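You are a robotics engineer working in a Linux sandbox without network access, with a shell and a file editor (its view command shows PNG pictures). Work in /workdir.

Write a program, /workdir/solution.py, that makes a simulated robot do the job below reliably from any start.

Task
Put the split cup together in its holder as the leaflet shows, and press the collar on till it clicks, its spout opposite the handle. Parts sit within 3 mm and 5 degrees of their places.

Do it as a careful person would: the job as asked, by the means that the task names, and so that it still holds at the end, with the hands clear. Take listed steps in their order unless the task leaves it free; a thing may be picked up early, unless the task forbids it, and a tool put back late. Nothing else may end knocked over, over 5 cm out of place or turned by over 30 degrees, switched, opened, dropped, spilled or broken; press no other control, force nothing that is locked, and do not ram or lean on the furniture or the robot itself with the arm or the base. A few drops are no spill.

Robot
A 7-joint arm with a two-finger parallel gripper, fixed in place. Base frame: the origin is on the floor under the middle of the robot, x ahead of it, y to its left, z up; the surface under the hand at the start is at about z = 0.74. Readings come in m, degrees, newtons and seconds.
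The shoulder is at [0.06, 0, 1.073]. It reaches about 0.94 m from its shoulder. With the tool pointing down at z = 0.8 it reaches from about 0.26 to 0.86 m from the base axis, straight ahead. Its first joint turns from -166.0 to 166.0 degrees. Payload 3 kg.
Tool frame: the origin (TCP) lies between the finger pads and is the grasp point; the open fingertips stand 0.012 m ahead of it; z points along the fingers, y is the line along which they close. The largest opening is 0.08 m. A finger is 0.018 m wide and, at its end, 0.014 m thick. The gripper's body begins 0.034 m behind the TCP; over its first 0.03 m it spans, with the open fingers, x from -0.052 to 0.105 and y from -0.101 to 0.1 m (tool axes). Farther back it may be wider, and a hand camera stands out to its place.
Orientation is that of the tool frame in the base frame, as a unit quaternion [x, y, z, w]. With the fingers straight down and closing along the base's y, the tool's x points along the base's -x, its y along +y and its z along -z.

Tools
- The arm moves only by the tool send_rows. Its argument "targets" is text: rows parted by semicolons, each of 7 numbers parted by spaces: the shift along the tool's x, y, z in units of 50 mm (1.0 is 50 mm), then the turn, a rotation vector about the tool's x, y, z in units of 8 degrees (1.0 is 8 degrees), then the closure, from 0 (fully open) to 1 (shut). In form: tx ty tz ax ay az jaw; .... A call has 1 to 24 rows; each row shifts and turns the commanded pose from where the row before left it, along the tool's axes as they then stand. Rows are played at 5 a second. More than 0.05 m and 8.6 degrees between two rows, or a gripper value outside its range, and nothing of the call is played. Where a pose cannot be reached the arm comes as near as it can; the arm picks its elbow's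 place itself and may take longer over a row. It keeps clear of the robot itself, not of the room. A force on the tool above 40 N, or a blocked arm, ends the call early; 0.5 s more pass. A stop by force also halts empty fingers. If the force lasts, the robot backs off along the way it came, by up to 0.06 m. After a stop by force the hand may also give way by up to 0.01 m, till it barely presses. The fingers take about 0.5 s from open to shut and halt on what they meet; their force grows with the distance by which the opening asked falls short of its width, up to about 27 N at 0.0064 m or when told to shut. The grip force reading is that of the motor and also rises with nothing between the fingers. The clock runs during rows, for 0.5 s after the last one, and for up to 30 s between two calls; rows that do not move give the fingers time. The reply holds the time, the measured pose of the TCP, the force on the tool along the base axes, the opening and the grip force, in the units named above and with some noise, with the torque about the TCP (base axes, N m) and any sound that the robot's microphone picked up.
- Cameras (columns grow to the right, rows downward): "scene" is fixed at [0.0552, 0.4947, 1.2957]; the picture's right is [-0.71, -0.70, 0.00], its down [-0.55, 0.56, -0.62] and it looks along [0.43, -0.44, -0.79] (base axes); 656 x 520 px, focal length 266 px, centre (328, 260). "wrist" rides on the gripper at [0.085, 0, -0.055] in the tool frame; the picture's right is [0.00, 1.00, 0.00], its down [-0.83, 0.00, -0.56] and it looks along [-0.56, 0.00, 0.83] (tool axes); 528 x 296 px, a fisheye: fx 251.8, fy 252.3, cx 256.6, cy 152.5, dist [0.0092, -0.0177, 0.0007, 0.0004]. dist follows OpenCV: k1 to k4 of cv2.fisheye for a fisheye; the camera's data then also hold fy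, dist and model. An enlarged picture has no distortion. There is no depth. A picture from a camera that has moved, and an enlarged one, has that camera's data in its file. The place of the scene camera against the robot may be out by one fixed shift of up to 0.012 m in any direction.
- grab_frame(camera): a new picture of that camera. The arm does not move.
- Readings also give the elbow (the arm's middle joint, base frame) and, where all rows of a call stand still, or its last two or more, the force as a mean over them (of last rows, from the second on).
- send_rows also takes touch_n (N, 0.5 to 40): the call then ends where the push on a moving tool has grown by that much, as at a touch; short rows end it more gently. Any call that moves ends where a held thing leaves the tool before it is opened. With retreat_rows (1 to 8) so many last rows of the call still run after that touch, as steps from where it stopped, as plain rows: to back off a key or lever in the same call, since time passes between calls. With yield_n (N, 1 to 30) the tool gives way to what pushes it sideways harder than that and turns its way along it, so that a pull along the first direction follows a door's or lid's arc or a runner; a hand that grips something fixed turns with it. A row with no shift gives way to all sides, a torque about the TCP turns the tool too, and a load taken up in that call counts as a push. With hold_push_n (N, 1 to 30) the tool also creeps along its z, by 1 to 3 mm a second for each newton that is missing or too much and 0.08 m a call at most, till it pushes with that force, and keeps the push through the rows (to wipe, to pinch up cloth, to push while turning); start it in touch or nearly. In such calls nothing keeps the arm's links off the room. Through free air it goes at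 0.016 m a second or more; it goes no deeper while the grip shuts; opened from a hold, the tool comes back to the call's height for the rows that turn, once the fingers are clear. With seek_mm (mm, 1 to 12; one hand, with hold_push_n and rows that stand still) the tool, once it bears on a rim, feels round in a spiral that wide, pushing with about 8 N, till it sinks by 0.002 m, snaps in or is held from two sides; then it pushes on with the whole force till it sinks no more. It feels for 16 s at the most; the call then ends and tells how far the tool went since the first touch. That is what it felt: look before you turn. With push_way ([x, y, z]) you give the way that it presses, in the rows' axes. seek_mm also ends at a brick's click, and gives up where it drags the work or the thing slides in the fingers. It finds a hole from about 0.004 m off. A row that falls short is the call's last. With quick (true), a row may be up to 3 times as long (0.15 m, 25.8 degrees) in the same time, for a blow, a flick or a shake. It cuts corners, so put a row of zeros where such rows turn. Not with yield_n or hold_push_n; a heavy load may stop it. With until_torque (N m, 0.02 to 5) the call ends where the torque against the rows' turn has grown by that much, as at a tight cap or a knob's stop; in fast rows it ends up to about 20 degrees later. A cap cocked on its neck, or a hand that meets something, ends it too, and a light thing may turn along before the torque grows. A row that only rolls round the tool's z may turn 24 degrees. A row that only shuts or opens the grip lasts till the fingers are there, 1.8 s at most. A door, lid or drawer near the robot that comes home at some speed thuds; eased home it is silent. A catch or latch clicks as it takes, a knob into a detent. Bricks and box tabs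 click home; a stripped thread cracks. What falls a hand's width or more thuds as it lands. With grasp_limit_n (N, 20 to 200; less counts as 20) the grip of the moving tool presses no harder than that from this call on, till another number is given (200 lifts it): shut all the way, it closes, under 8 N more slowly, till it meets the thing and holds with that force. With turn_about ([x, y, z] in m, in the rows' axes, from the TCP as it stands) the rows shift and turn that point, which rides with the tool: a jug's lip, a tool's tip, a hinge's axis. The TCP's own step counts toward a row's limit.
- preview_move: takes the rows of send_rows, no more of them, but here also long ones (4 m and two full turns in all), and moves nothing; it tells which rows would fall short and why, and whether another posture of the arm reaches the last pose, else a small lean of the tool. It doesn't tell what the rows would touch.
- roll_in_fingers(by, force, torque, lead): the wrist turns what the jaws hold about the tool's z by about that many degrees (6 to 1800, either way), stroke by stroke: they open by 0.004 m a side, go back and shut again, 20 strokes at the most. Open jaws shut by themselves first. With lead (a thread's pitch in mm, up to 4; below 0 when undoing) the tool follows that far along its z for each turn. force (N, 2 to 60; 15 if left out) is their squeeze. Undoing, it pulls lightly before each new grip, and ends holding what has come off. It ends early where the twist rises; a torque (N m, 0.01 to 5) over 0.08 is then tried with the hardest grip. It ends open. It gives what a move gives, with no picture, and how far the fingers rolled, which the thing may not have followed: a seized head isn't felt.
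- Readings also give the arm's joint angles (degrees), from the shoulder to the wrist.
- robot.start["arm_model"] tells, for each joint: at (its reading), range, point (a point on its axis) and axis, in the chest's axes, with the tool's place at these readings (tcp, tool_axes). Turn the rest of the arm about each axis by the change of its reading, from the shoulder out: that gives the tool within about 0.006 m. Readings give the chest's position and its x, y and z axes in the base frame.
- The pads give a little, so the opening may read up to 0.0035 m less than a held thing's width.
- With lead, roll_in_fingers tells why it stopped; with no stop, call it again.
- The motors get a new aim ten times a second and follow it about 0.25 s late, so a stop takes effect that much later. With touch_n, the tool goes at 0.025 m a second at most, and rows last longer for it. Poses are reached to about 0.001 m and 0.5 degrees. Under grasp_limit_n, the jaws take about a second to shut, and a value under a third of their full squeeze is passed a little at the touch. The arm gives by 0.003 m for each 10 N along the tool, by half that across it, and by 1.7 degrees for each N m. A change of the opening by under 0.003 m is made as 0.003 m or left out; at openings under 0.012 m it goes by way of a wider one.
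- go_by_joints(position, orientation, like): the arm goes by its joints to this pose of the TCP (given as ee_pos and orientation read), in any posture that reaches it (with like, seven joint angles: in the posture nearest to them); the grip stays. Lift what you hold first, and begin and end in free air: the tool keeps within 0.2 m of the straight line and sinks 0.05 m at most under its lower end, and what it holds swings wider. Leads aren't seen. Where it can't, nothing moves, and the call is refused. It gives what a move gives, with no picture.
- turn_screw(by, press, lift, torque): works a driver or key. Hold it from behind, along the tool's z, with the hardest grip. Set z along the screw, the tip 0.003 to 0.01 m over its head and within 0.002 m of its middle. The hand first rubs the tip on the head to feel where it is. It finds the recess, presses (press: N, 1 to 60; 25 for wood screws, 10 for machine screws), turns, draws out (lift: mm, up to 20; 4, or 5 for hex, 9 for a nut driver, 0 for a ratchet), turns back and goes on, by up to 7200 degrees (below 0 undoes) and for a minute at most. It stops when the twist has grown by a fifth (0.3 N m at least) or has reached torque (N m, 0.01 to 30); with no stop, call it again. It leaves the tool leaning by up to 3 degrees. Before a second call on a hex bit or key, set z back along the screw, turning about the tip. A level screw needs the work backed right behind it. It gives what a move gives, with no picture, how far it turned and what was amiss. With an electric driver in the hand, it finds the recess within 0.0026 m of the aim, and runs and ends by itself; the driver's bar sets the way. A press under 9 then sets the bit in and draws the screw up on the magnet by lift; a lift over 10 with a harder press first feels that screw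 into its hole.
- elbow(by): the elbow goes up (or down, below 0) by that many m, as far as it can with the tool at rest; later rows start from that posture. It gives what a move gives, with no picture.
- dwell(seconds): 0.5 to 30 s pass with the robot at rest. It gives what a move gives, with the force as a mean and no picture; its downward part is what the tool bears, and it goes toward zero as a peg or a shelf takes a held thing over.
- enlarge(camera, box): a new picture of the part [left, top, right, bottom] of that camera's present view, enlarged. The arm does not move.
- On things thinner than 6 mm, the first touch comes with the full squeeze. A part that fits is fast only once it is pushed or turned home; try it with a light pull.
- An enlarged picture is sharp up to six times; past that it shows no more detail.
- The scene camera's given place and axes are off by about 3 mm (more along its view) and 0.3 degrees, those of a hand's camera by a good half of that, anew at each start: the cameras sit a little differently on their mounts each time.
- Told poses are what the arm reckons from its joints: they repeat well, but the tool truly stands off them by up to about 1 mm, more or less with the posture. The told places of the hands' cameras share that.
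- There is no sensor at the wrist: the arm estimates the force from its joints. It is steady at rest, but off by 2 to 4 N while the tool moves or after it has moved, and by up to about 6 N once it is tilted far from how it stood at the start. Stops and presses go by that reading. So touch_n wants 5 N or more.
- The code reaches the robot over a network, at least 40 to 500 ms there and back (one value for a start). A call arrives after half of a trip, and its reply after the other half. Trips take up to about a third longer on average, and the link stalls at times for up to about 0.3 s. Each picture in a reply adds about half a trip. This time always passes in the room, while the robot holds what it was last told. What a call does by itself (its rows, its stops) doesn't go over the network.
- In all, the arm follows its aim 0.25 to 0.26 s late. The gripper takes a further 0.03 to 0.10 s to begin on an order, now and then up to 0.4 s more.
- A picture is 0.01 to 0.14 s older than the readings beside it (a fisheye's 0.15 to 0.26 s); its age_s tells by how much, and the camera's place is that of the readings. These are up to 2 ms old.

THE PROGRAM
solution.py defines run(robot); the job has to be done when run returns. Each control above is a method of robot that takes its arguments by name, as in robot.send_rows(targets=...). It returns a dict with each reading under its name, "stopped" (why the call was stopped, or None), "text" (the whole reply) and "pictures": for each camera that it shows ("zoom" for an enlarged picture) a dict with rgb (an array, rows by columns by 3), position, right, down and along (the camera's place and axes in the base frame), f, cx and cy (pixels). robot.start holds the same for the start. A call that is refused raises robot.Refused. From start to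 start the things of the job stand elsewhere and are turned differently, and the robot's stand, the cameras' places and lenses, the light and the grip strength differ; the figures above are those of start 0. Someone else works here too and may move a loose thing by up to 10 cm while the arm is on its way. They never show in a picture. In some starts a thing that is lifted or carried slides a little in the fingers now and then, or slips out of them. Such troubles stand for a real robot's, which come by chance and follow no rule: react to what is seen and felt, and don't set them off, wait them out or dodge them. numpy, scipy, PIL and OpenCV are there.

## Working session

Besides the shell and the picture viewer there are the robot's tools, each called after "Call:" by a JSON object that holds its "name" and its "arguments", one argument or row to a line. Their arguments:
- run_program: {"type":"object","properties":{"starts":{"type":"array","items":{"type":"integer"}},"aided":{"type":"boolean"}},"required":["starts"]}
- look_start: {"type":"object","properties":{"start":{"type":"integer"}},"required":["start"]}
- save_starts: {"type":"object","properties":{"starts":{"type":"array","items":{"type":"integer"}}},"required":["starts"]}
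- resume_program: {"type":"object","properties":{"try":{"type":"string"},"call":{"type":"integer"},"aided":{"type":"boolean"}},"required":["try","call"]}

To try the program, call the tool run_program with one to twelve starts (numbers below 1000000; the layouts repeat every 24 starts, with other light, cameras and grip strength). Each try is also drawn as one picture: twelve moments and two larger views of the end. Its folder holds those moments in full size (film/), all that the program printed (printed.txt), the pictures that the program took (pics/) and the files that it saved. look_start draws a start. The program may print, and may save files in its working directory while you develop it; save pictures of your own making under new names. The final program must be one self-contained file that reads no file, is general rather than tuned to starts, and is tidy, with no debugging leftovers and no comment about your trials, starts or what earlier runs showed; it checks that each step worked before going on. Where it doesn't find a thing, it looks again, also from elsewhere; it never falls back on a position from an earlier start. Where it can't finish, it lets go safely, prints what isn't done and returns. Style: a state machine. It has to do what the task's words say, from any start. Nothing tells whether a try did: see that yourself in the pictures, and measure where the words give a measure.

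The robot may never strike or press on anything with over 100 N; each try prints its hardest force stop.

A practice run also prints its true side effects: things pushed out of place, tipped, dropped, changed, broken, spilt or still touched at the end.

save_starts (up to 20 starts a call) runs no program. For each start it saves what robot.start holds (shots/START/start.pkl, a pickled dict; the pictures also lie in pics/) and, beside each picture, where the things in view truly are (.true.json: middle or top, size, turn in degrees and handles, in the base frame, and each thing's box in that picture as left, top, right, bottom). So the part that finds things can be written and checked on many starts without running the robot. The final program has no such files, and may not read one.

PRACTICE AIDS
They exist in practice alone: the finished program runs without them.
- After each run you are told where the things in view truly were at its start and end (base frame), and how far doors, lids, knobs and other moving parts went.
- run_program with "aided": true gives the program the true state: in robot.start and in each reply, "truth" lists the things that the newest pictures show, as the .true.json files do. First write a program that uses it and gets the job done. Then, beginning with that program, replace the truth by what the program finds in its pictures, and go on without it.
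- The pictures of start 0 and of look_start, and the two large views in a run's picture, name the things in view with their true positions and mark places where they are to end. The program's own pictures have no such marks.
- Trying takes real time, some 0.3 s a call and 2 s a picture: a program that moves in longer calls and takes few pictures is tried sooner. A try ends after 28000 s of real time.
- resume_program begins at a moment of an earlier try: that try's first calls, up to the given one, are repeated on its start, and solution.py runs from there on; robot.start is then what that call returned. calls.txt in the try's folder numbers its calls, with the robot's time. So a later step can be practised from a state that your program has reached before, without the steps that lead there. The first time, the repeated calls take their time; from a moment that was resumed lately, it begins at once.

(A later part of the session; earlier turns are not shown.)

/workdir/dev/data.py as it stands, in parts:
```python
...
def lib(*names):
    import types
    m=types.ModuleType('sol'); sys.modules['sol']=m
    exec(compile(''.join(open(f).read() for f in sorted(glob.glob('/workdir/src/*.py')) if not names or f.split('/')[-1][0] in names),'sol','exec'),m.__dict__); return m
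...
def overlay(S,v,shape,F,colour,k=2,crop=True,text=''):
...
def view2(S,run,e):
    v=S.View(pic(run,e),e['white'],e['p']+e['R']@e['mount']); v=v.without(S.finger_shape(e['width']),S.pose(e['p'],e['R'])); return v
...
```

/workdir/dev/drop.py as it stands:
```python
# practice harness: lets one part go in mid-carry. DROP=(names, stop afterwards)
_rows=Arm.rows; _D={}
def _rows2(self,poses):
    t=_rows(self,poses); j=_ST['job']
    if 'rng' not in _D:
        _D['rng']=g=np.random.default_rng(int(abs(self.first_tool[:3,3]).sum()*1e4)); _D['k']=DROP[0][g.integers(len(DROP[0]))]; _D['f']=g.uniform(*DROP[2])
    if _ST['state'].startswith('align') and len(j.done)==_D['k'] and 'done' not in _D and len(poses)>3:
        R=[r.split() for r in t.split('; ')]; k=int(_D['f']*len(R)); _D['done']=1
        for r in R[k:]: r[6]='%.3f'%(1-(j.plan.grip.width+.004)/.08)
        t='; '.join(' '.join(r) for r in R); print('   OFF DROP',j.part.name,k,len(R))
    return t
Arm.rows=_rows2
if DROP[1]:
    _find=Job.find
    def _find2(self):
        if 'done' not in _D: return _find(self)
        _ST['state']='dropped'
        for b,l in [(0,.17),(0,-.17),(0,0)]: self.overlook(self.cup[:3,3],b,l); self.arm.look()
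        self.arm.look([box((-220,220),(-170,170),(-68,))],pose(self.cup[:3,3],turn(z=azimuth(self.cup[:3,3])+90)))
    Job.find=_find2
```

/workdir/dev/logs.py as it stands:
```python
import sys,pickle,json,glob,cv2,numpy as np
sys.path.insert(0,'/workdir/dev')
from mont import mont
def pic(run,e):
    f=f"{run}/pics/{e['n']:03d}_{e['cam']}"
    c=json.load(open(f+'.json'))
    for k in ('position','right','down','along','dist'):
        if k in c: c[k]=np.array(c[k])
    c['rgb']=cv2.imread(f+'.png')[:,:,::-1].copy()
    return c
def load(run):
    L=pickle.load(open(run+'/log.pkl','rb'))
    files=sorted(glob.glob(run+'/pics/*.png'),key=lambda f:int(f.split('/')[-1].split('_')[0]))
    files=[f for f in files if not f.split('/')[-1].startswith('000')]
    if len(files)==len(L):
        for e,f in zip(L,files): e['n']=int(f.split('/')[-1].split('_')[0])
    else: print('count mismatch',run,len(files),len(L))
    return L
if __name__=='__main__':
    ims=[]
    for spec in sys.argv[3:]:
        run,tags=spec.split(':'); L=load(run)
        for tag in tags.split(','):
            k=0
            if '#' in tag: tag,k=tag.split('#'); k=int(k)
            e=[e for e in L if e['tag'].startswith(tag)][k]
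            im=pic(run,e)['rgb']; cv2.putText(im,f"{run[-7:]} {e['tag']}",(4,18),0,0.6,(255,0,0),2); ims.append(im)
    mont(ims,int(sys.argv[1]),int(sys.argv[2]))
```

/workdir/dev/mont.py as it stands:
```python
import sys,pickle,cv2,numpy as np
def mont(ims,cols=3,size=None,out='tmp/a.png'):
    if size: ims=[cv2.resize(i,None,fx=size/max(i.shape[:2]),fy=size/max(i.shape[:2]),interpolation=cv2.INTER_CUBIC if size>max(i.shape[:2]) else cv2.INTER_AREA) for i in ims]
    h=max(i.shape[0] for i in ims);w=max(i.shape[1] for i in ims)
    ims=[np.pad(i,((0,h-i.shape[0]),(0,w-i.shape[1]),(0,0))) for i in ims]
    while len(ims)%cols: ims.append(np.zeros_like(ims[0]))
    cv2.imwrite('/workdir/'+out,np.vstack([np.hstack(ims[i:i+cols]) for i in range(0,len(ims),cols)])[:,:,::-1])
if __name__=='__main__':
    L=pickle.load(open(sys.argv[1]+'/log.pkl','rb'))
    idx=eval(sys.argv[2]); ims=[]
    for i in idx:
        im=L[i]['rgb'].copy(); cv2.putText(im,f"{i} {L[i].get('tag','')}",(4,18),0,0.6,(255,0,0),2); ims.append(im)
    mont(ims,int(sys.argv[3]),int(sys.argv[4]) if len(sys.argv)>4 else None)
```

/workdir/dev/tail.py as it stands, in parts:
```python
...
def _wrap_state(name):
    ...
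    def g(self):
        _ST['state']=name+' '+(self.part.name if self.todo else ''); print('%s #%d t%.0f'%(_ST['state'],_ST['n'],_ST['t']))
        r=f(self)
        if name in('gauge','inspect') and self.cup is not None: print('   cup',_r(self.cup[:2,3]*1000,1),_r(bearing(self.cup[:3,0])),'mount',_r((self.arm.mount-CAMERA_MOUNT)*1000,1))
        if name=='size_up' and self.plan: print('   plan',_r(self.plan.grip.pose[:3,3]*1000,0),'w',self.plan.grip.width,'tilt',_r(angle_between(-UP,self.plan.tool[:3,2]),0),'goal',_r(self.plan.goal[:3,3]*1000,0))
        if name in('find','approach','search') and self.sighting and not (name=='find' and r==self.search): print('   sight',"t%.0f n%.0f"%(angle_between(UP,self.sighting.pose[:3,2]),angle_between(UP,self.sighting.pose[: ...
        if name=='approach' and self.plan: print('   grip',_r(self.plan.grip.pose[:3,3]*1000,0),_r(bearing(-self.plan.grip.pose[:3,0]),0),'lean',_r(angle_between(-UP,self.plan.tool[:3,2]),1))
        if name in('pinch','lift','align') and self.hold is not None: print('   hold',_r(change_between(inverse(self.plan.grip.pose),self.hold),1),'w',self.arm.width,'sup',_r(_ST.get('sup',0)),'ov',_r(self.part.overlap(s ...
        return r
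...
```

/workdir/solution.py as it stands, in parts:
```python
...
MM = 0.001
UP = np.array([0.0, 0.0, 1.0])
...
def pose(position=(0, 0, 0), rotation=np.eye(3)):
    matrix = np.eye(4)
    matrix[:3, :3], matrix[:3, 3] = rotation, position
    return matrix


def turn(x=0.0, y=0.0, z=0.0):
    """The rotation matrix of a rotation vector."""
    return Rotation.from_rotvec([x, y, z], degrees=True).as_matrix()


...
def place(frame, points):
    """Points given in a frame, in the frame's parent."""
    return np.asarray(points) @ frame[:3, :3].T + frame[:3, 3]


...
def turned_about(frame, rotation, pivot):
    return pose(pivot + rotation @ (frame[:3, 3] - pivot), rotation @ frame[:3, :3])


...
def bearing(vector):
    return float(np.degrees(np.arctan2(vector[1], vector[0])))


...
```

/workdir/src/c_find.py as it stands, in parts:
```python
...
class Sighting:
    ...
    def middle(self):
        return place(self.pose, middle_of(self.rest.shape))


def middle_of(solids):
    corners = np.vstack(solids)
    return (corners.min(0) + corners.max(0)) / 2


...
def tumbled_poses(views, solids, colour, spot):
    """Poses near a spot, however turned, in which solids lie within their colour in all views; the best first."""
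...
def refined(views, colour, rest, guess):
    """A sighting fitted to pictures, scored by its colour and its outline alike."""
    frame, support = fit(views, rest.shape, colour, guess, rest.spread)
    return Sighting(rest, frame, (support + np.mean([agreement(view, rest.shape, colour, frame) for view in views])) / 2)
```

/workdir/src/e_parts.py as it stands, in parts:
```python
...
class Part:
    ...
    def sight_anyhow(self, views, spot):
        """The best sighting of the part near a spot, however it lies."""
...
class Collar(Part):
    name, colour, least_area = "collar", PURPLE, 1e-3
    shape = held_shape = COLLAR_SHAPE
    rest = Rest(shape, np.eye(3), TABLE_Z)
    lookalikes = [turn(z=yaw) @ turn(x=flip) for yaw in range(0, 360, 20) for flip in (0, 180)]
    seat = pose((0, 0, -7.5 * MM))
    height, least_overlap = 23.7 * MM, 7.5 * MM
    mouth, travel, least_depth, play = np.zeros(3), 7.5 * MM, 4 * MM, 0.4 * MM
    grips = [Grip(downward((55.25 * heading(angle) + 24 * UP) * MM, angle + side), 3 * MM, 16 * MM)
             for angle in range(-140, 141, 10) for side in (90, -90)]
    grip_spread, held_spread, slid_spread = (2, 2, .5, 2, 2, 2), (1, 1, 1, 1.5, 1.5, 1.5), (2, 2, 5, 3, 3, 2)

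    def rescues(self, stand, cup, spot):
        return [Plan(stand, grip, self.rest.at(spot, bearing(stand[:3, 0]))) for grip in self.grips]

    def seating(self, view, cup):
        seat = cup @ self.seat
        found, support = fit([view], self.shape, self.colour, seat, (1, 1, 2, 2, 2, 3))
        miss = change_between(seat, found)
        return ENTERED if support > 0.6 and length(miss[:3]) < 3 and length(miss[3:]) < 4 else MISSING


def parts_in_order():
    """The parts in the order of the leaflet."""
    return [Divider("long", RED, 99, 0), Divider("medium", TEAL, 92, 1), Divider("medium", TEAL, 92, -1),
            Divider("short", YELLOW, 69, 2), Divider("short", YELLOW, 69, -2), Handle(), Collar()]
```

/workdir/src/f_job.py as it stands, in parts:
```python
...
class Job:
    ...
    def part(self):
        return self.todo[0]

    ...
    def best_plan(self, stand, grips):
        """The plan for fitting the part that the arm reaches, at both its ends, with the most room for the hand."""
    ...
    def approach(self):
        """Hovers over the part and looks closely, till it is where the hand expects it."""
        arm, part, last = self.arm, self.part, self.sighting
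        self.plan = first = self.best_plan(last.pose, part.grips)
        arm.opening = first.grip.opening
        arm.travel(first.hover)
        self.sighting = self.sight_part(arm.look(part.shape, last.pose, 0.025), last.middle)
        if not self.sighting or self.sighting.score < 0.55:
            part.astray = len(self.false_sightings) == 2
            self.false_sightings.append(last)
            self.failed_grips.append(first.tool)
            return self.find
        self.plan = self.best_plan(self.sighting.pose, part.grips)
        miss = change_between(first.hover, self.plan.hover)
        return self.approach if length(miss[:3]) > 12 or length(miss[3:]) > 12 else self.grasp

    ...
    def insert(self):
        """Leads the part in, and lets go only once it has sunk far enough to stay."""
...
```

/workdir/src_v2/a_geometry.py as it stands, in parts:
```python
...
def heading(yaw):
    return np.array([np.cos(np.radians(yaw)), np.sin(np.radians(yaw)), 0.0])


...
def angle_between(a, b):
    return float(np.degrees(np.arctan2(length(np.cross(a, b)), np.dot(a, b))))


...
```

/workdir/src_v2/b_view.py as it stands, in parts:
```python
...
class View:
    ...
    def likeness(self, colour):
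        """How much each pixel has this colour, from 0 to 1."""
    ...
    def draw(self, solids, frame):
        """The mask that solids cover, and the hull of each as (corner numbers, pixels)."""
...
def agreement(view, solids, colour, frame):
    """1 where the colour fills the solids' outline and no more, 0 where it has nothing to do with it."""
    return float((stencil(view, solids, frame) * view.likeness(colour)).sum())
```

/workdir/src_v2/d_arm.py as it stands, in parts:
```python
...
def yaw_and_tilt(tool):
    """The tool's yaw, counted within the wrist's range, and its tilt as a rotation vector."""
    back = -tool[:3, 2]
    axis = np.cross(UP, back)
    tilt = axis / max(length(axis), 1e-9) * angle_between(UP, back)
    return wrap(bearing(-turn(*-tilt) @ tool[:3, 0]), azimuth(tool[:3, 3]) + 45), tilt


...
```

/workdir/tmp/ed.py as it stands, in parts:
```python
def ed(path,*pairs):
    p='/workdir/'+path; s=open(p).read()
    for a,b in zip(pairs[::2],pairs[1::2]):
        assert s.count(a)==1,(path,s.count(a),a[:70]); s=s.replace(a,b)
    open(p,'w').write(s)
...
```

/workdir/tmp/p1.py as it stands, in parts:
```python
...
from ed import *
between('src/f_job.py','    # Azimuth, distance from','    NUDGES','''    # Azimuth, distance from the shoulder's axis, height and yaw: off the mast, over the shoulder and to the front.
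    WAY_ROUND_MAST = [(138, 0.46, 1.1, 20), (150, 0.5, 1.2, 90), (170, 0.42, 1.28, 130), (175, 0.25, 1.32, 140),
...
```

```bash
cd /workdir; python3 - <<'E'
import sys; sys.path.insert(0,'tmp')
from ed import *
ed('src/c_find.py','''        return place(self.pose, middle_of(self.rest.shape))
''','''        return place(self.pose, middle_of(self.rest.shape))

    @property
    def upright(self):
        """The pose without the lean that a slot allows: fingers that lean would wedge the part in it."""
        return turned_about(self.pose, turn(z=bearing(self.pose[:3, 0])) @ self.pose[:3, :3].T, self.middle)
''')
ed('src/f_job.py','self.best_plan(last.pose, part.grips)','self.best_plan(last.upright, part.grips)','self.best_plan(self.sighting.pose, part.grips)','self.best_plan(self.sighting.upright, part.grips)')
ed('src/e_parts.py','+ 24 * UP) * MM','+ 24.7 * UP) * MM')
E
dev/build.sh && (echo "DROP=([0,1,2,3,4],False,(0.05,0.95))"; cat dev/drop.py) >> solution.py
```

```text
1517 solution.py
```

Call:
{"name": "run_program", "arguments": {
  "starts": [0,2,3,6]
}}

```text
start 0: the program ran to its end; ended at 510 s after 305 calls; force stops 1, the hardest at 40 N; side effects: none; picture: runs/043_start0/film.png
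truly, at the start (base frame, m): short divider middle [0.355, 0.499, 0.775], turned -53.0 degrees; medium divider middle [0.279, 0.44, 0.775], turned -53.0 degrees; long divider middle [0.381, 0.518, 0.775], turned -53.0 degrees; medium divider middle [0.33, 0.479, 0.775], turned -53.0 degrees; short divider middle [0.304, 0.46, 0.775], turned -53.0 degrees; slide-in handle middle [0.503, 0.245, 0.756], turned -30.0 degrees; spout collar middle [0.593, 0.287, 0.752], turned -47.0 degrees; split cup body middle [0.457, 0.373, 0.777], turned -45.0 degrees; slotted block middle [0.33, 0.479, 0.751], turned -53.0 degrees; split cup leaflet middle [0.648, 0.547, 0.873], turned -39.0 degrees; drip tray middle [0.182, 0.67, 0.747], turned -45.0 degrees; pouring strainer middle [0.058, 0.546, 0.757], turned -45.0 degrees
truly, at the end (base frame, m): short divider middle [0.43, 0.352, 0.779], turned -44.0 degrees; medium divider middle [0.443, 0.364, 0.779], turned -44.0 degrees; long divider middle [0.454, 0.376, 0.779], turned 136.0 degrees; medium divider middle [0.465, 0.389, 0.779], turned -44.0 degrees; short divider middle [0.478, 0.4, 0.779], turned -44.0 degrees; slide-in handle middle [0.509, 0.323, 0.782], turned -44.0 degrees; spout collar middle [0.451, 0.379, 0.812], turned -45.0 degrees; split cup body middle [0.457, 0.373, 0.777], turned -44.0 degrees; slotted block middle [0.329, 0.478, 0.751], turned -46.0 degrees; split cup leaflet middle [0.648, 0.547, 0.873], turned -39.0 degrees
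Done: the dividers and the handle are in their seats, and the collar has clicked. END t510 calls 305

start 2: the program ran to its end; ended at 391 s after 246 calls; force stops 0; side effects: none; picture: runs/043_start2/film.png
truly, at the start (base frame, m): short divider middle [0.521, 0.583, 0.775], turned -17.0 degrees; medium divider middle [0.492, 0.491, 0.775], turned -17.0 degrees; long divider middle [0.53, 0.613, 0.775], turned -17.0 degrees; medium divider middle [0.511, 0.552, 0.775], turned -17.0 degrees; short divider middle [0.502, 0.522, 0.775], turned -17.0 degrees; slide-in handle middle [0.617, 0.28, 0.756], turned 173.0 degrees; spout collar middle [0.788, 0.325, 0.752], turned -160.0 degrees; split cup body middle [0.669, 0.444, 0.777], turned -45.0 degrees; slotted block middle [0.511, 0.552, 0.751], turned -17.0 degrees
truly, at the end (base frame, m): short divider middle [0.643, 0.422, 0.779], turned 135.0 degrees; medium divider middle [0.679, 0.459, 0.779], turned -45.0 degrees; long divider middle [0.667, 0.447, 0.779], turned 135.0 degrees; medium divider middle [0.655, 0.434, 0.779], turned 135.0 degrees; short divider middle [0.691, 0.471, 0.779], turned 135.0 degrees; slide-in handle middle [0.721, 0.393, 0.782], turned -45.0 degrees; spout collar middle [0.664, 0.45, 0.812], turned -45.0 degrees; split cup body middle [0.67, 0.444, 0.777], turned -45.0 degrees; slotted block middle [0.51, 0.549, 0.751], turned -17.0 degrees; split cup leaflet middle [0.852, 0.645, 0.873], turned -62.0 degrees
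Done: the dividers and the handle are in their seats, and the collar has clicked. END t391 calls 246

start 3: the program ran to its end; ended at 138 s after 85 calls; force stops 0; side effects: none; picture: runs/043_start3/film.png
truly, at the start (base frame, m): short divider middle [0.44, 0.585, 0.775], turned -22.0 degrees; medium divider middle [0.403, 0.497, 0.775], turned -22.0 degrees; long divider middle [0.452, 0.615, 0.775], turned -22.0 degrees; medium divider middle [0.428, 0.556, 0.775], turned -22.0 degrees; short divider middle [0.415, 0.526, 0.775], turned -22.0 degrees; slide-in handle middle [0.516, 0.192, 0.756], turned -122.0 degrees; spout collar middle [0.707, 0.307, 0.752], turned -117.0 degrees
truly, at the end (base frame, m): short divider middle [0.439, 0.585, 0.775], turned -23.0 degrees; medium divider middle [0.404, 0.499, 0.775], turned -23.0 degrees; long divider middle [0.46, 0.595, 0.783], turned -23.0 degrees; medium divider middle [0.428, 0.557, 0.775], turned -23.0 degrees; short divider middle [0.415, 0.527, 0.775], turned -23.0 degrees; slide-in handle middle [0.516, 0.192, 0.756], turned -122.0 degrees; spout collar middle [0.707, 0.307, 0.752], turned -117.0 degrees; split cup body middle [0.563, 0.409, 0.777], turned -45.0 degrees
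Not done: long divider, medium divider, medium divider, short divider, short divider, handle, collar END t138 calls 85

start 6: the program ran to its end; ended at 571 s after 379 calls; force stops 0; side effects: none; picture: runs/043_start6/film.png
truly, at the start (base frame, m): short divider middle [0.499, 0.544, 0.775], turned -38.0 degrees; medium divider middle [0.44, 0.469, 0.775], turned -38.0 degrees; long divider middle [0.519, 0.569, 0.775], turned -38.0 degrees; medium divider middle [0.479, 0.519, 0.775], turned -38.0 degrees; short divider middle [0.459, 0.494, 0.775], turned -38.0 degrees; slide-in handle middle [0.738, 0.199, 0.756], turned -117.0 degrees; spout collar middle [0.801, 0.318, 0.752], turned -158.0 degrees
truly, at the end (base frame, m): short divider middle [0.642, 0.424, 0.779], turned 134.0 degrees; medium divider middle [0.678, 0.46, 0.779], turned 134.0 degrees; long divider middle [0.665, 0.405, 0.837], turned 180.0 degrees; medium divider middle [0.654, 0.436, 0.779], turned 134.0 degrees; short divider middle [0.69, 0.471, 0.779], turned 134.0 degrees; slide-in handle middle [0.738, 0.199, 0.756], turned -117.0 degrees; spout collar middle [0.801, 0.318, 0.752], turned -158.0 degrees; split cup body middle [0.669, 0.444, 0.777], turned -46.0 degrees; slotted block middle [0.479, 0.52, 0.751], turned -38.0 degrees; split cup leaflet middle [0.867, 0.635, 0.873], turned -45.0 degrees
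Not done: long divider, handle, collar END t571 calls 379
```

```bash
cd /workdir; python3 dev/sum.py 043; sed -n '/OFF DROP/,$p' runs/043_start3/out.txt | head -90
```

```text
0 OK t510  lon:sG.faglAR.f?ZVbf?ZVS?Zf?ZVR.f?ZVSCUlAI. | lon/align#26 OFF DROP long divider 1 7 | lon/align#26 sup 0.00 | lon/salvage#39 touch [-0.6, -0.6, -19.1] [0.0, -1.4, 4.5] | lon/salvage#186 STOP stopped in row 1: the force on the tool passed its limit at 40 N  | lon/salvage#201 touch [-0.2, 0.1, -1.0] [-0.8, 1.0, -0.7]
2 OK t391  med:faglAR.f?ZfaglAI.f?ZVSCUlAI. han:fagbfaglAI. | med/align#49 OFF DROP medium divider 5 23 | med/align#49 sup 0.00
3 FAIL Not done: long divider, medium divider, medium divider, short divider, short div t138  lon:sG.faglAR.f?f?ZVbfX | lon/lift#23 slid -13.1 | lon/align#26 OFF DROP long divider 2 24 | lon/align#26 slid -13.1 | lon/align#26 sup 0.00 | lon/salvage#65 touch [-0.9, -0.7, -18.1] [-0.7, 0.5, 3.0]
6 FAIL Not done: long divider, handle, collar t571  lon:sG.faglAR.f?Zf?ZVbf?ZD?ZVbf?ZD?ZVSCUlAIAIAIAIAIAIAIAIAIAIAIAIAIAIAIAIXB | lon/align#26 OFF DROP long divider 10 24 | lon/align#26 HEARD thud [1.8, 2.4, 1.1] | lon/align#26 sup 0.01 | lon/salvage#143 touch [-0.6, 0.1, -25.2] [0.7, -1.3, 2.4] | lon/salvage#174 touch [0.2, 0.2, -22.0] [1.3, -1.1, 2.8] | lon/insert#234 jam [-0.8, 1.3, -0.6] | lon/insert#242 jam [0.2, 0.5, -1.0] | lon/insert#250 jam [0.7, -0.0, -0.8]
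   OFF DROP long divider 2 24
   hold [-1.8, -0.0, -13.1, -0.0, -0.1, 0.0] w 0.0064 sup 0.0 ov 16.9
recover long divider #29 t45
inspect long divider #29 t45
   cup [559.0, 411.3] -44.96 mount [0.6, -1.0, -1.5]
find long divider #31 t46
search long divider #31 t46
   sight t148 n101 [456.0, 597.0, 773.0] -10.0 0.34
find long divider #45 t72
search long divider #57 t89
   sight t37 n53 [459.0, 594.0, 782.0] -22.0 0.93
size_up long divider #65 t103
   plan [0.0, 0.0, 57.0] w 0.003 tilt 37.0 goal [372.0, 388.0, 741.0]
salvage long divider #65 t103
   touch [-0.9, -0.7, -18.1] [-0.7, 0.5, 3.0]
back_off long divider #69 t114
find long divider #72 t116
   sight t0 n90 [486.0, 580.0, 783.0] 120.0 0.32
give_up long divider #85 t138
Not done: long divider, medium divider, medium divider, short divider, short divider, handle, collar
END t138 calls 85
```

```bash
cd /workdir; sed -n '/OFF DROP/,$p' runs/043_start6/out.txt | grep -v "mouth\|hold \|^lift\|^align\|^pinch\|^grasp\|^insert\|cup \[" | head -150
```

```text
   OFF DROP long divider 10 24
   HEARD thud [1.8, 2.4, 1.1]
recover long divider #29 t44
inspect long divider #29 t44
find long divider #31 t46
search long divider #31 t46
   sight t75 n16 [581.0, 509.0, 751.0] 57.0 0.93
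size_up long divider #39 t61
   plan [0.0, 0.0, 40.0] w 0.003 tilt 0.0 goal [666.0, 447.0, 750.0]
find medium divider #39 t61
   sight t1 n89 [440.0, 469.0, 783.0] 142.0 0.9
approach medium divider #41 t66
   sight t0 n90 [438.0, 470.0, 776.0] -38.0 0.87
   grip [0.0, 0.0, 40.0] 180.0 lean 0.0
inspect medium divider #60 t96
find medium divider #63 t99
   sight t1 n89 [479.0, 520.0, 783.0] 141.0 0.86
approach medium divider #65 t103
   sight t0 n90 [479.0, 520.0, 775.0] 142.0 0.86
   grip [0.0, 0.0, 40.0] 180.0 lean 0.0
inspect medium divider #84 t133
find short divider #87 t135
   sight t1 n89 [459.0, 494.0, 783.0] 141.0 0.93
approach short divider #89 t139
   sight t0 n90 [458.0, 495.0, 775.0] 142.0 0.87
   grip [0.0, 0.0, 40.0] 180.0 lean 0.0
inspect short divider #108 t170
find short divider #111 t172
   sight t1 n89 [498.0, 544.0, 783.0] 142.0 0.79
approach short divider #113 t177
   sight t1 n89 [497.0, 546.0, 776.0] -38.0 0.85
   grip [0.0, 0.0, 40.0] 180.0 lean 0.0
inspect short divider #132 t207
find long divider #135 t209
search long divider #135 t209
   sight t75 n165 [581.0, 509.0, 751.0] -123.0 0.91
size_up long divider #143 t224
   plan [-20.0, 10.0, 29.0] w 0.058 tilt 15.0 goal [666.0, 430.0, 810.0]
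salvage long divider #143 t224
   touch [-0.6, 0.1, -25.2] [0.7, -1.3, 2.4]
back_off long divider #147 t237
find long divider #150 t240
search long divider #150 t240
   sight t75 n164 [581.0, 509.0, 752.0] -123.0 0.91
size_up long divider #159 t254
   plan [0.0, 10.0, 29.0] w 0.058 tilt 16.0 goal [666.0, 430.0, 810.0]
drag long divider #159 t254
   touch [-1.1, 0.8, -11.7] [0.1, 0.7, 0.0]
   OFF [1.3, -0.5, 3.9, 0.5, -0.2, 0.4] [14.3, 29.6, 30.5, 117.4, -23.6, 39.0, 100.4]
search long divider #165 t274
   sight t91 n179 [499.0, 412.0, 741.0] -124.0 0.94
size_up long divider #174 t289
   plan [0.0, 10.0, 29.0] w 0.058 tilt 1.0 goal [666.0, 430.0, 810.0]
salvage long divider #174 t289
   touch [0.2, 0.2, -22.0] [1.3, -1.1, 2.8]
back_off long divider #178 t303
find long divider #181 t306
search long divider #181 t306
   sight t91 n179 [499.0, 412.0, 741.0] -124.0 0.94
size_up long divider #190 t320
   plan [-20.0, 10.0, 29.0] w 0.058 tilt 1.0 goal [666.0, 430.0, 810.0]
drag long divider #190 t320
   touch [-0.0, -0.4, -3.5] [1.3, -0.6, 1.1]
   OFF [-0.6, -1.5, 3.5, 0.1, 0.0, -0.0] [3.3, 32.1, 36.7, 116.4, -29.3, 40.8, 58.5]
search long divider #195 t337
   sight t90 n0 [512.0, 377.0, 742.0] -124.0 0.89
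size_up long divider #204 t351
   plan [0.0, 10.0, 29.0] w 0.058 tilt 0.0 goal [666.0, 430.0, 810.0]
salvage long divider #204 t351
set_down long divider #209 t367
scoop long divider #216 t380
stand_up long divider #221 t392
give_up long divider #372 t561
put_back long divider #372 t561
   touch [0.9, -1.0, -8.6] [0.9, -1.0, 1.5]
Not done: long divider, handle, collar
END t571 calls 379
```

```bash
cd /workdir; sed -n '/^stand_up/,$p' runs/043_start6/out.txt | head -40; python3 dev/logs.py 3 500 "runs/043_start6:search#-1,pinch#-1,align#-2,align#-1" "runs/043_start3:search#1,search#2,search#3,search#-2,search#-1"
```

```text
stand_up long divider #221 t392
pinch long divider #226 t402
   hold [2.8, -0.0, 1.2, -0.0, -0.2, -0.0] w 0.0025 sup 1.0 ov 31.2
lift long divider #228 t403
   hold [2.8, -0.0, 1.1, -0.0, -0.2, 0.0] w 0.0025 sup 1.0 ov 31.1
align long divider #231 t405
   hold [2.8, -0.0, 1.2, -0.0, -0.2, -0.0] w 0.0025 sup 1.0 ov 31.2
insert long divider #234 t408
   mouth [-0.2, 0.2, 2.9]  [-0.2, -0.1, -0.3]
   mouth [-0.8, 1.3, -0.6] touch [-0.3, 0.4, 0.1]
align long divider #238 t414
   hold [2.8, -0.0, 1.2, -0.0, -0.2, 0.0] w 0.0025 sup 0.99 ov 31.1
insert long divider #242 t416
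   mouth [0.0, -0.1, 2.6]  [0.0, -0.3, -0.0]
   mouth [0.2, 0.5, -1.0] touch [0.0, 0.0, 0.2]
align long divider #246 t423
   hold [2.8, -0.0, 1.7, -0.0, -0.2, 0.0] w 0.0025 sup 0.99 ov 31.7
insert long divider #250 t425
   mouth [1.0, -0.3, 2.3]  [-0.0, 0.1, 0.1]
   mouth [0.7, -0.0, -0.8] touch [0.1, 0.3, -0.0]
align long divider #254 t432
   hold [2.8, -0.0, 1.8, -0.0, -0.2, 0.0] w 0.0025 sup 0.99 ov 31.8
insert long divider #258 t434
   mouth [-1.1, 0.4, 2.3]  [-0.0, -0.1, 0.1]
   mouth [-1.1, 0.9, -0.4] touch [-0.0, 0.4, 0.2]
align long divider #262 t441
   hold [2.8, -0.0, 2.0, -0.0, -0.2, 0.0] w 0.0025 sup 0.99 ov 32.0
insert long divider #266 t443
   mouth [0.1, 0.9, 2.8]  [-0.1, -0.0, 0.1]
   mouth [-0.1, 1.1, -0.3] touch [-0.1, 0.2, 0.1]
align long divider #270 t450
   hold [2.8, -0.0, 1.9, -0.0, -0.2, 0.0] w 0.0025 sup 1.0 ov 31.9
insert long divider #274 t452
   mouth [0.2, -0.1, 2.9]  [-0.1, 0.2, 0.1]
   mouth [0.5, -0.2, 2.6]  [-0.3, -0.2, 0.1]
   mouth [-0.2, -1.0, 2.4]  [-0.0, 0.1, -0.4]
   mouth [-0.3, -0.7, -1.2] touch [-0.2, 0.3, -0.0]
align long divider #282 t462
   hold [2.8, -0.0, 2.7, -0.0, -0.2, 0.0] w 0.0025 sup 0.92 ov 32.7
insert long divider #286 t464
```

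View /workdir/tmp/a.png

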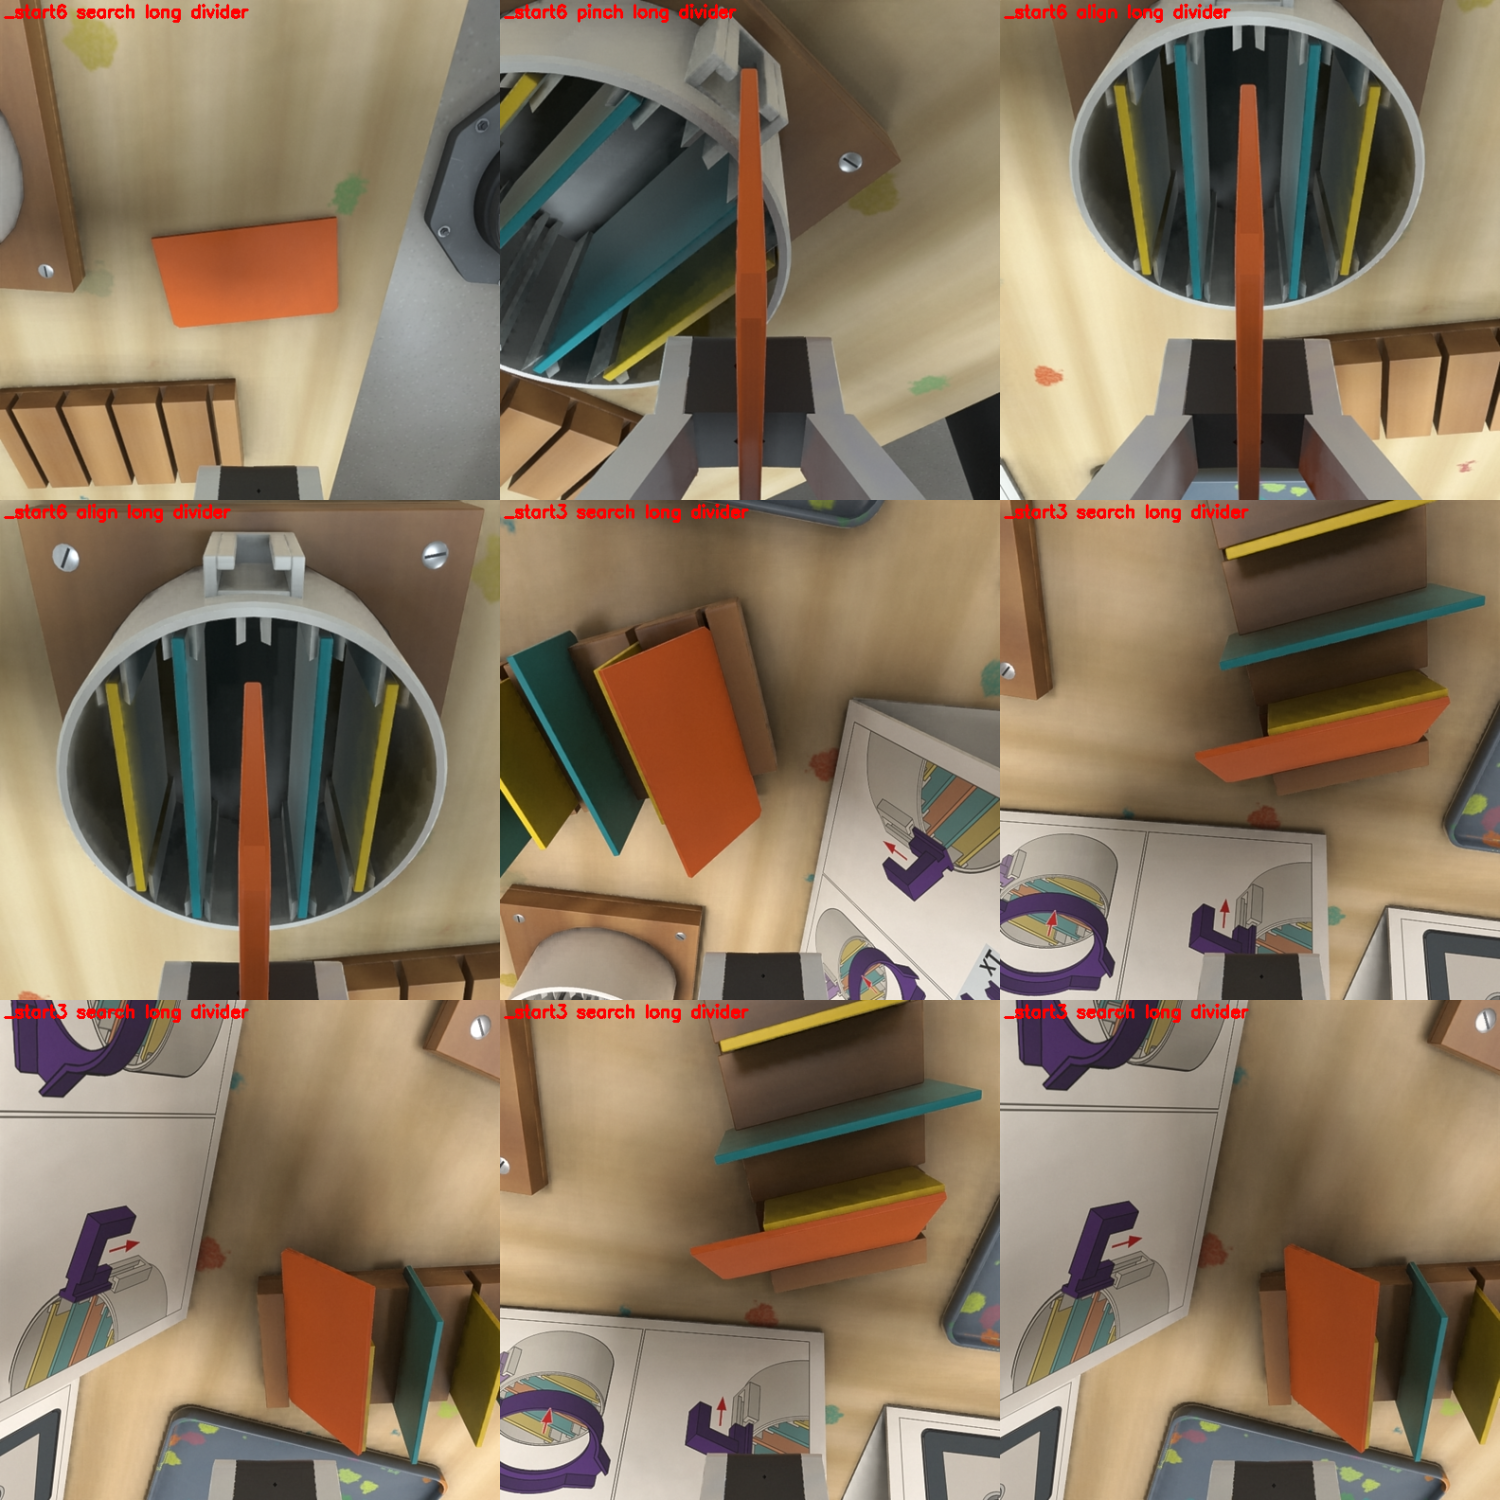

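```bash
cd /workdir; cat > tmp/s1.py <<'E'
import sys,glob,time,pickle; sys.path.insert(0,'dev')
from data import *
S=lib()
def cases(pat):
    for run in sorted(glob.glob('runs/'+pat)):
        L=load(run); i=0
        while i<len(L):
            if L[i]['tag'].startswith('search') and L[i]['cam']=='zoom':
                es=L[i:i+3]; i+=3
                yaw=[S.yaw_and_tilt(S.pose(e['p'],e['R']))[0] for e in es]
                sp=np.mean([e['p']+.02*S.heading(y) for e,y in zip(es,yaw)],0)
                sp[2]=S.RIM_Z if np.linalg.norm((sp-es[0]['cup'][:3,3])[:2])<.06 else S.BLOCK_Z
                part=[p for p in S.parts_in_order() if p.name==es[0]['tag'][7:]][0]
                yield run,es,sp,part
            else: i+=1
def desc(s): return "t%.0f n%.0f"%(S.angle_between(S.UP,s.pose[:3,2]),S.angle_between(S.UP,s.pose[:3,1]))+' %s up-yaw %.0f %.2f'%(np.round(s.middle*1000),S.bearing(s.pose[:3,2]),s.score)
if __name__=='__main__':
  for run,es,sp,part in cases(sys.argv[1]):
    V=[view2(S,run,e) for e in es]; t=time.time()
    s=part.sight_anyhow(V,sp)
    anyhow=S.replace(part.rest,shape=part.shape,spread=(8,8,8,15,15,15))
    fl=S.refined(V,part.colour,anyhow,S.turned_about(s.pose,s.pose[:3,:3]@part.lookalikes[1]@s.pose[:3,:3].T,s.middle))
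    print(run[5:],es[0]['n'],part.name,desc(s),'| flip %.2f'%fl.score,'%.1fs'%(time.time()-t),flush=True)
E
python3 tmp/s1.py '043_*'
```

```text
043_start0 43 long divider t38 n128 [389. 480. 783.] up-yaw -135 0.83 | flip 0.79 1.2s
043_start0 64 long divider t38 n127 [390. 480. 783.] up-yaw -135 0.83 | flip 0.78 1.2s
043_start0 91 long divider t90 n0 [421. 205. 741.] up-yaw -74 0.91 | flip 0.87 1.1s
043_start0 215 long divider t90 n0 [422. 205. 741.] up-yaw -74 0.96 | flip 0.92 1.1s
043_start0 232 long divider t90 n0 [413. 238. 741.] up-yaw -73 0.96 | flip 0.91 1.1s
043_start2 70 medium divider t92 n162 [544. 433. 755.] up-yaw -19 0.91 | flip 0.87 1.0s
043_start2 161 medium divider t92 n162 [544. 430. 755.] up-yaw -18 0.94 | flip 0.90 1.0s
043_start3 43 long divider t147 n77 [455. 599. 772.] up-yaw 145 0.35 | flip 0.32 1.0s
043_start3 75 long divider t37 n53 [459. 594. 782.] up-yaw -112 0.93 | flip 0.89 1.0s
043_start6 43 long divider t75 n164 [581. 509. 751.] up-yaw -32 0.93 | flip 0.90 1.0s
043_start6 166 long divider t75 n15 [581. 509. 751.] up-yaw -32 0.91 | flip 0.87 1.0s
043_start6 184 long divider t75 n16 [581. 509. 752.] up-yaw -32 0.91 | flip 0.87 1.0s
043_start6 201 long divider t91 n1 [499. 412. 741.] up-yaw -34 0.94 | flip 0.90 1.0s
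043_start6 219 long divider t91 n179 [499. 412. 741.] up-yaw -34 0.94 | flip 0.90 1.0s
043_start6 234 long divider t90 n0 [512. 377. 742.] up-yaw 146 0.89 | flip 0.89 1.0s
```

```bash
cd /workdir; cat > tmp/s2.py <<'E'
import sys; sys.path.insert(0,'tmp')
from s1 import *
C=list(cases('043_start3'))
ims=[]
for run,es,sp,part in C:
    V=[view2(S,run,e) for e in es]
    anyhow=S.replace(part.rest,shape=part.shape,spread=(8,8,8,15,15,15))
    G=S.tumbled_poses(V,part.shape,part.colour,sp)
    print(sp)
    for g in G[:24:3]:
        print('  ',desc(S.Sighting(anyhow,g,np.mean([S.agreement(v,part.shape,part.colour,g) for v in V]))),'->',desc(S.refined(V,part.colour,anyhow,g)))
    for v in V: ims.append(np.dstack([np.uint8(255*v.likeness(part.colour)*~v.hidden),v.draw(part.shape,G[0])[0]*120,0*v.draw(part.shape,G[0])[0]]))
run,es,sp,part=list(cases('043_start6'))[-1]
V=[view2(S,run,e) for e in es]; s=part.sight_anyhow(V,sp)
anyhow=S.replace(part.rest,shape=part.shape,spread=(8,8,8,15,15,15))
fl=S.turned_about(s.pose,s.pose[:3,:3]@part.lookalikes[1]@s.pose[:3,:3].T,s.middle)
for v in V:
    print([round(S.refined([v],part.colour,anyhow,g).score,3) for g in (s.pose,fl)]); ims.append(overlay(S,v,part.shape,s.pose,part.colour))
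mont(ims,3,500)
E
python3 tmp/s2.py
```

```text
[0.5  0.6  0.76]
   t152 n74 [466. 593. 768.] up-yaw 7 0.25 -> t157 n76 [464. 592. 773.] up-yaw 8 0.26
   t144 n71 [467. 595. 771.] up-yaw 6 0.22 -> t151 n77 [466. 595. 774.] up-yaw -4 0.28
   t148 n65 [465. 593. 769.] up-yaw 27 0.25 -> t148 n60 [463. 592. 774.] up-yaw 50 0.34
   t146 n65 [466. 594. 770.] up-yaw 26 0.25 -> t147 n61 [465. 592. 770.] up-yaw 39 0.31
   t153 n107 [453. 598. 766.] up-yaw 123 0.24 -> t148 n102 [456. 596. 773.] up-yaw 143 0.33
   t158 n106 [456. 598. 766.] up-yaw 116 0.25 -> t160 n101 [455. 598. 769.] up-yaw 129 0.25
   t142 n74 [456. 599. 770.] up-yaw 142 0.29 -> t148 n77 [455. 599. 772.] up-yaw 145 0.35
   t156 n113 [458. 598. 768.] up-yaw 90 0.23 -> t149 n121 [459. 597. 777.] up-yaw 78 0.33
[0.5  0.61 0.76]
   t30 n76 [453. 596. 784.] up-yaw -179 0.27 -> t27 n69 [455. 596. 790.] up-yaw -155 0.28
   t153 n73 [466. 594. 768.] up-yaw 12 0.21 -> t157 n72 [467. 592. 772.] up-yaw 19 0.24
   t155 n77 [465. 593. 767.] up-yaw 4 0.26 -> t156 n81 [464. 592. 775.] up-yaw -10 0.32
   t148 n69 [467. 593. 769.] up-yaw 14 0.20 -> t156 n70 [465. 592. 773.] up-yaw 26 0.24
   t29 n107 [464. 591. 785.] up-yaw -49 0.25 -> t29 n109 [465. 591. 789.] up-yaw -58 0.28
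   t139 n104 [466. 595. 768.] up-yaw -12 0.27 -> t145 n102 [465. 595. 771.] up-yaw -15 0.32
   t150 n62 [463. 596. 773.] up-yaw 46 0.29 -> t143 n53 [460. 594. 782.] up-yaw 68 0.87
   t137 n106 [467. 594. 766.] up-yaw -10 0.24 -> t143 n102 [465. 595. 770.] up-yaw -17 0.33
[np.float64(0.899), np.float64(0.95)]
[np.float64(0.922), np.float64(0.975)]
[np.float64(0.884), np.float64(0.945)]
```

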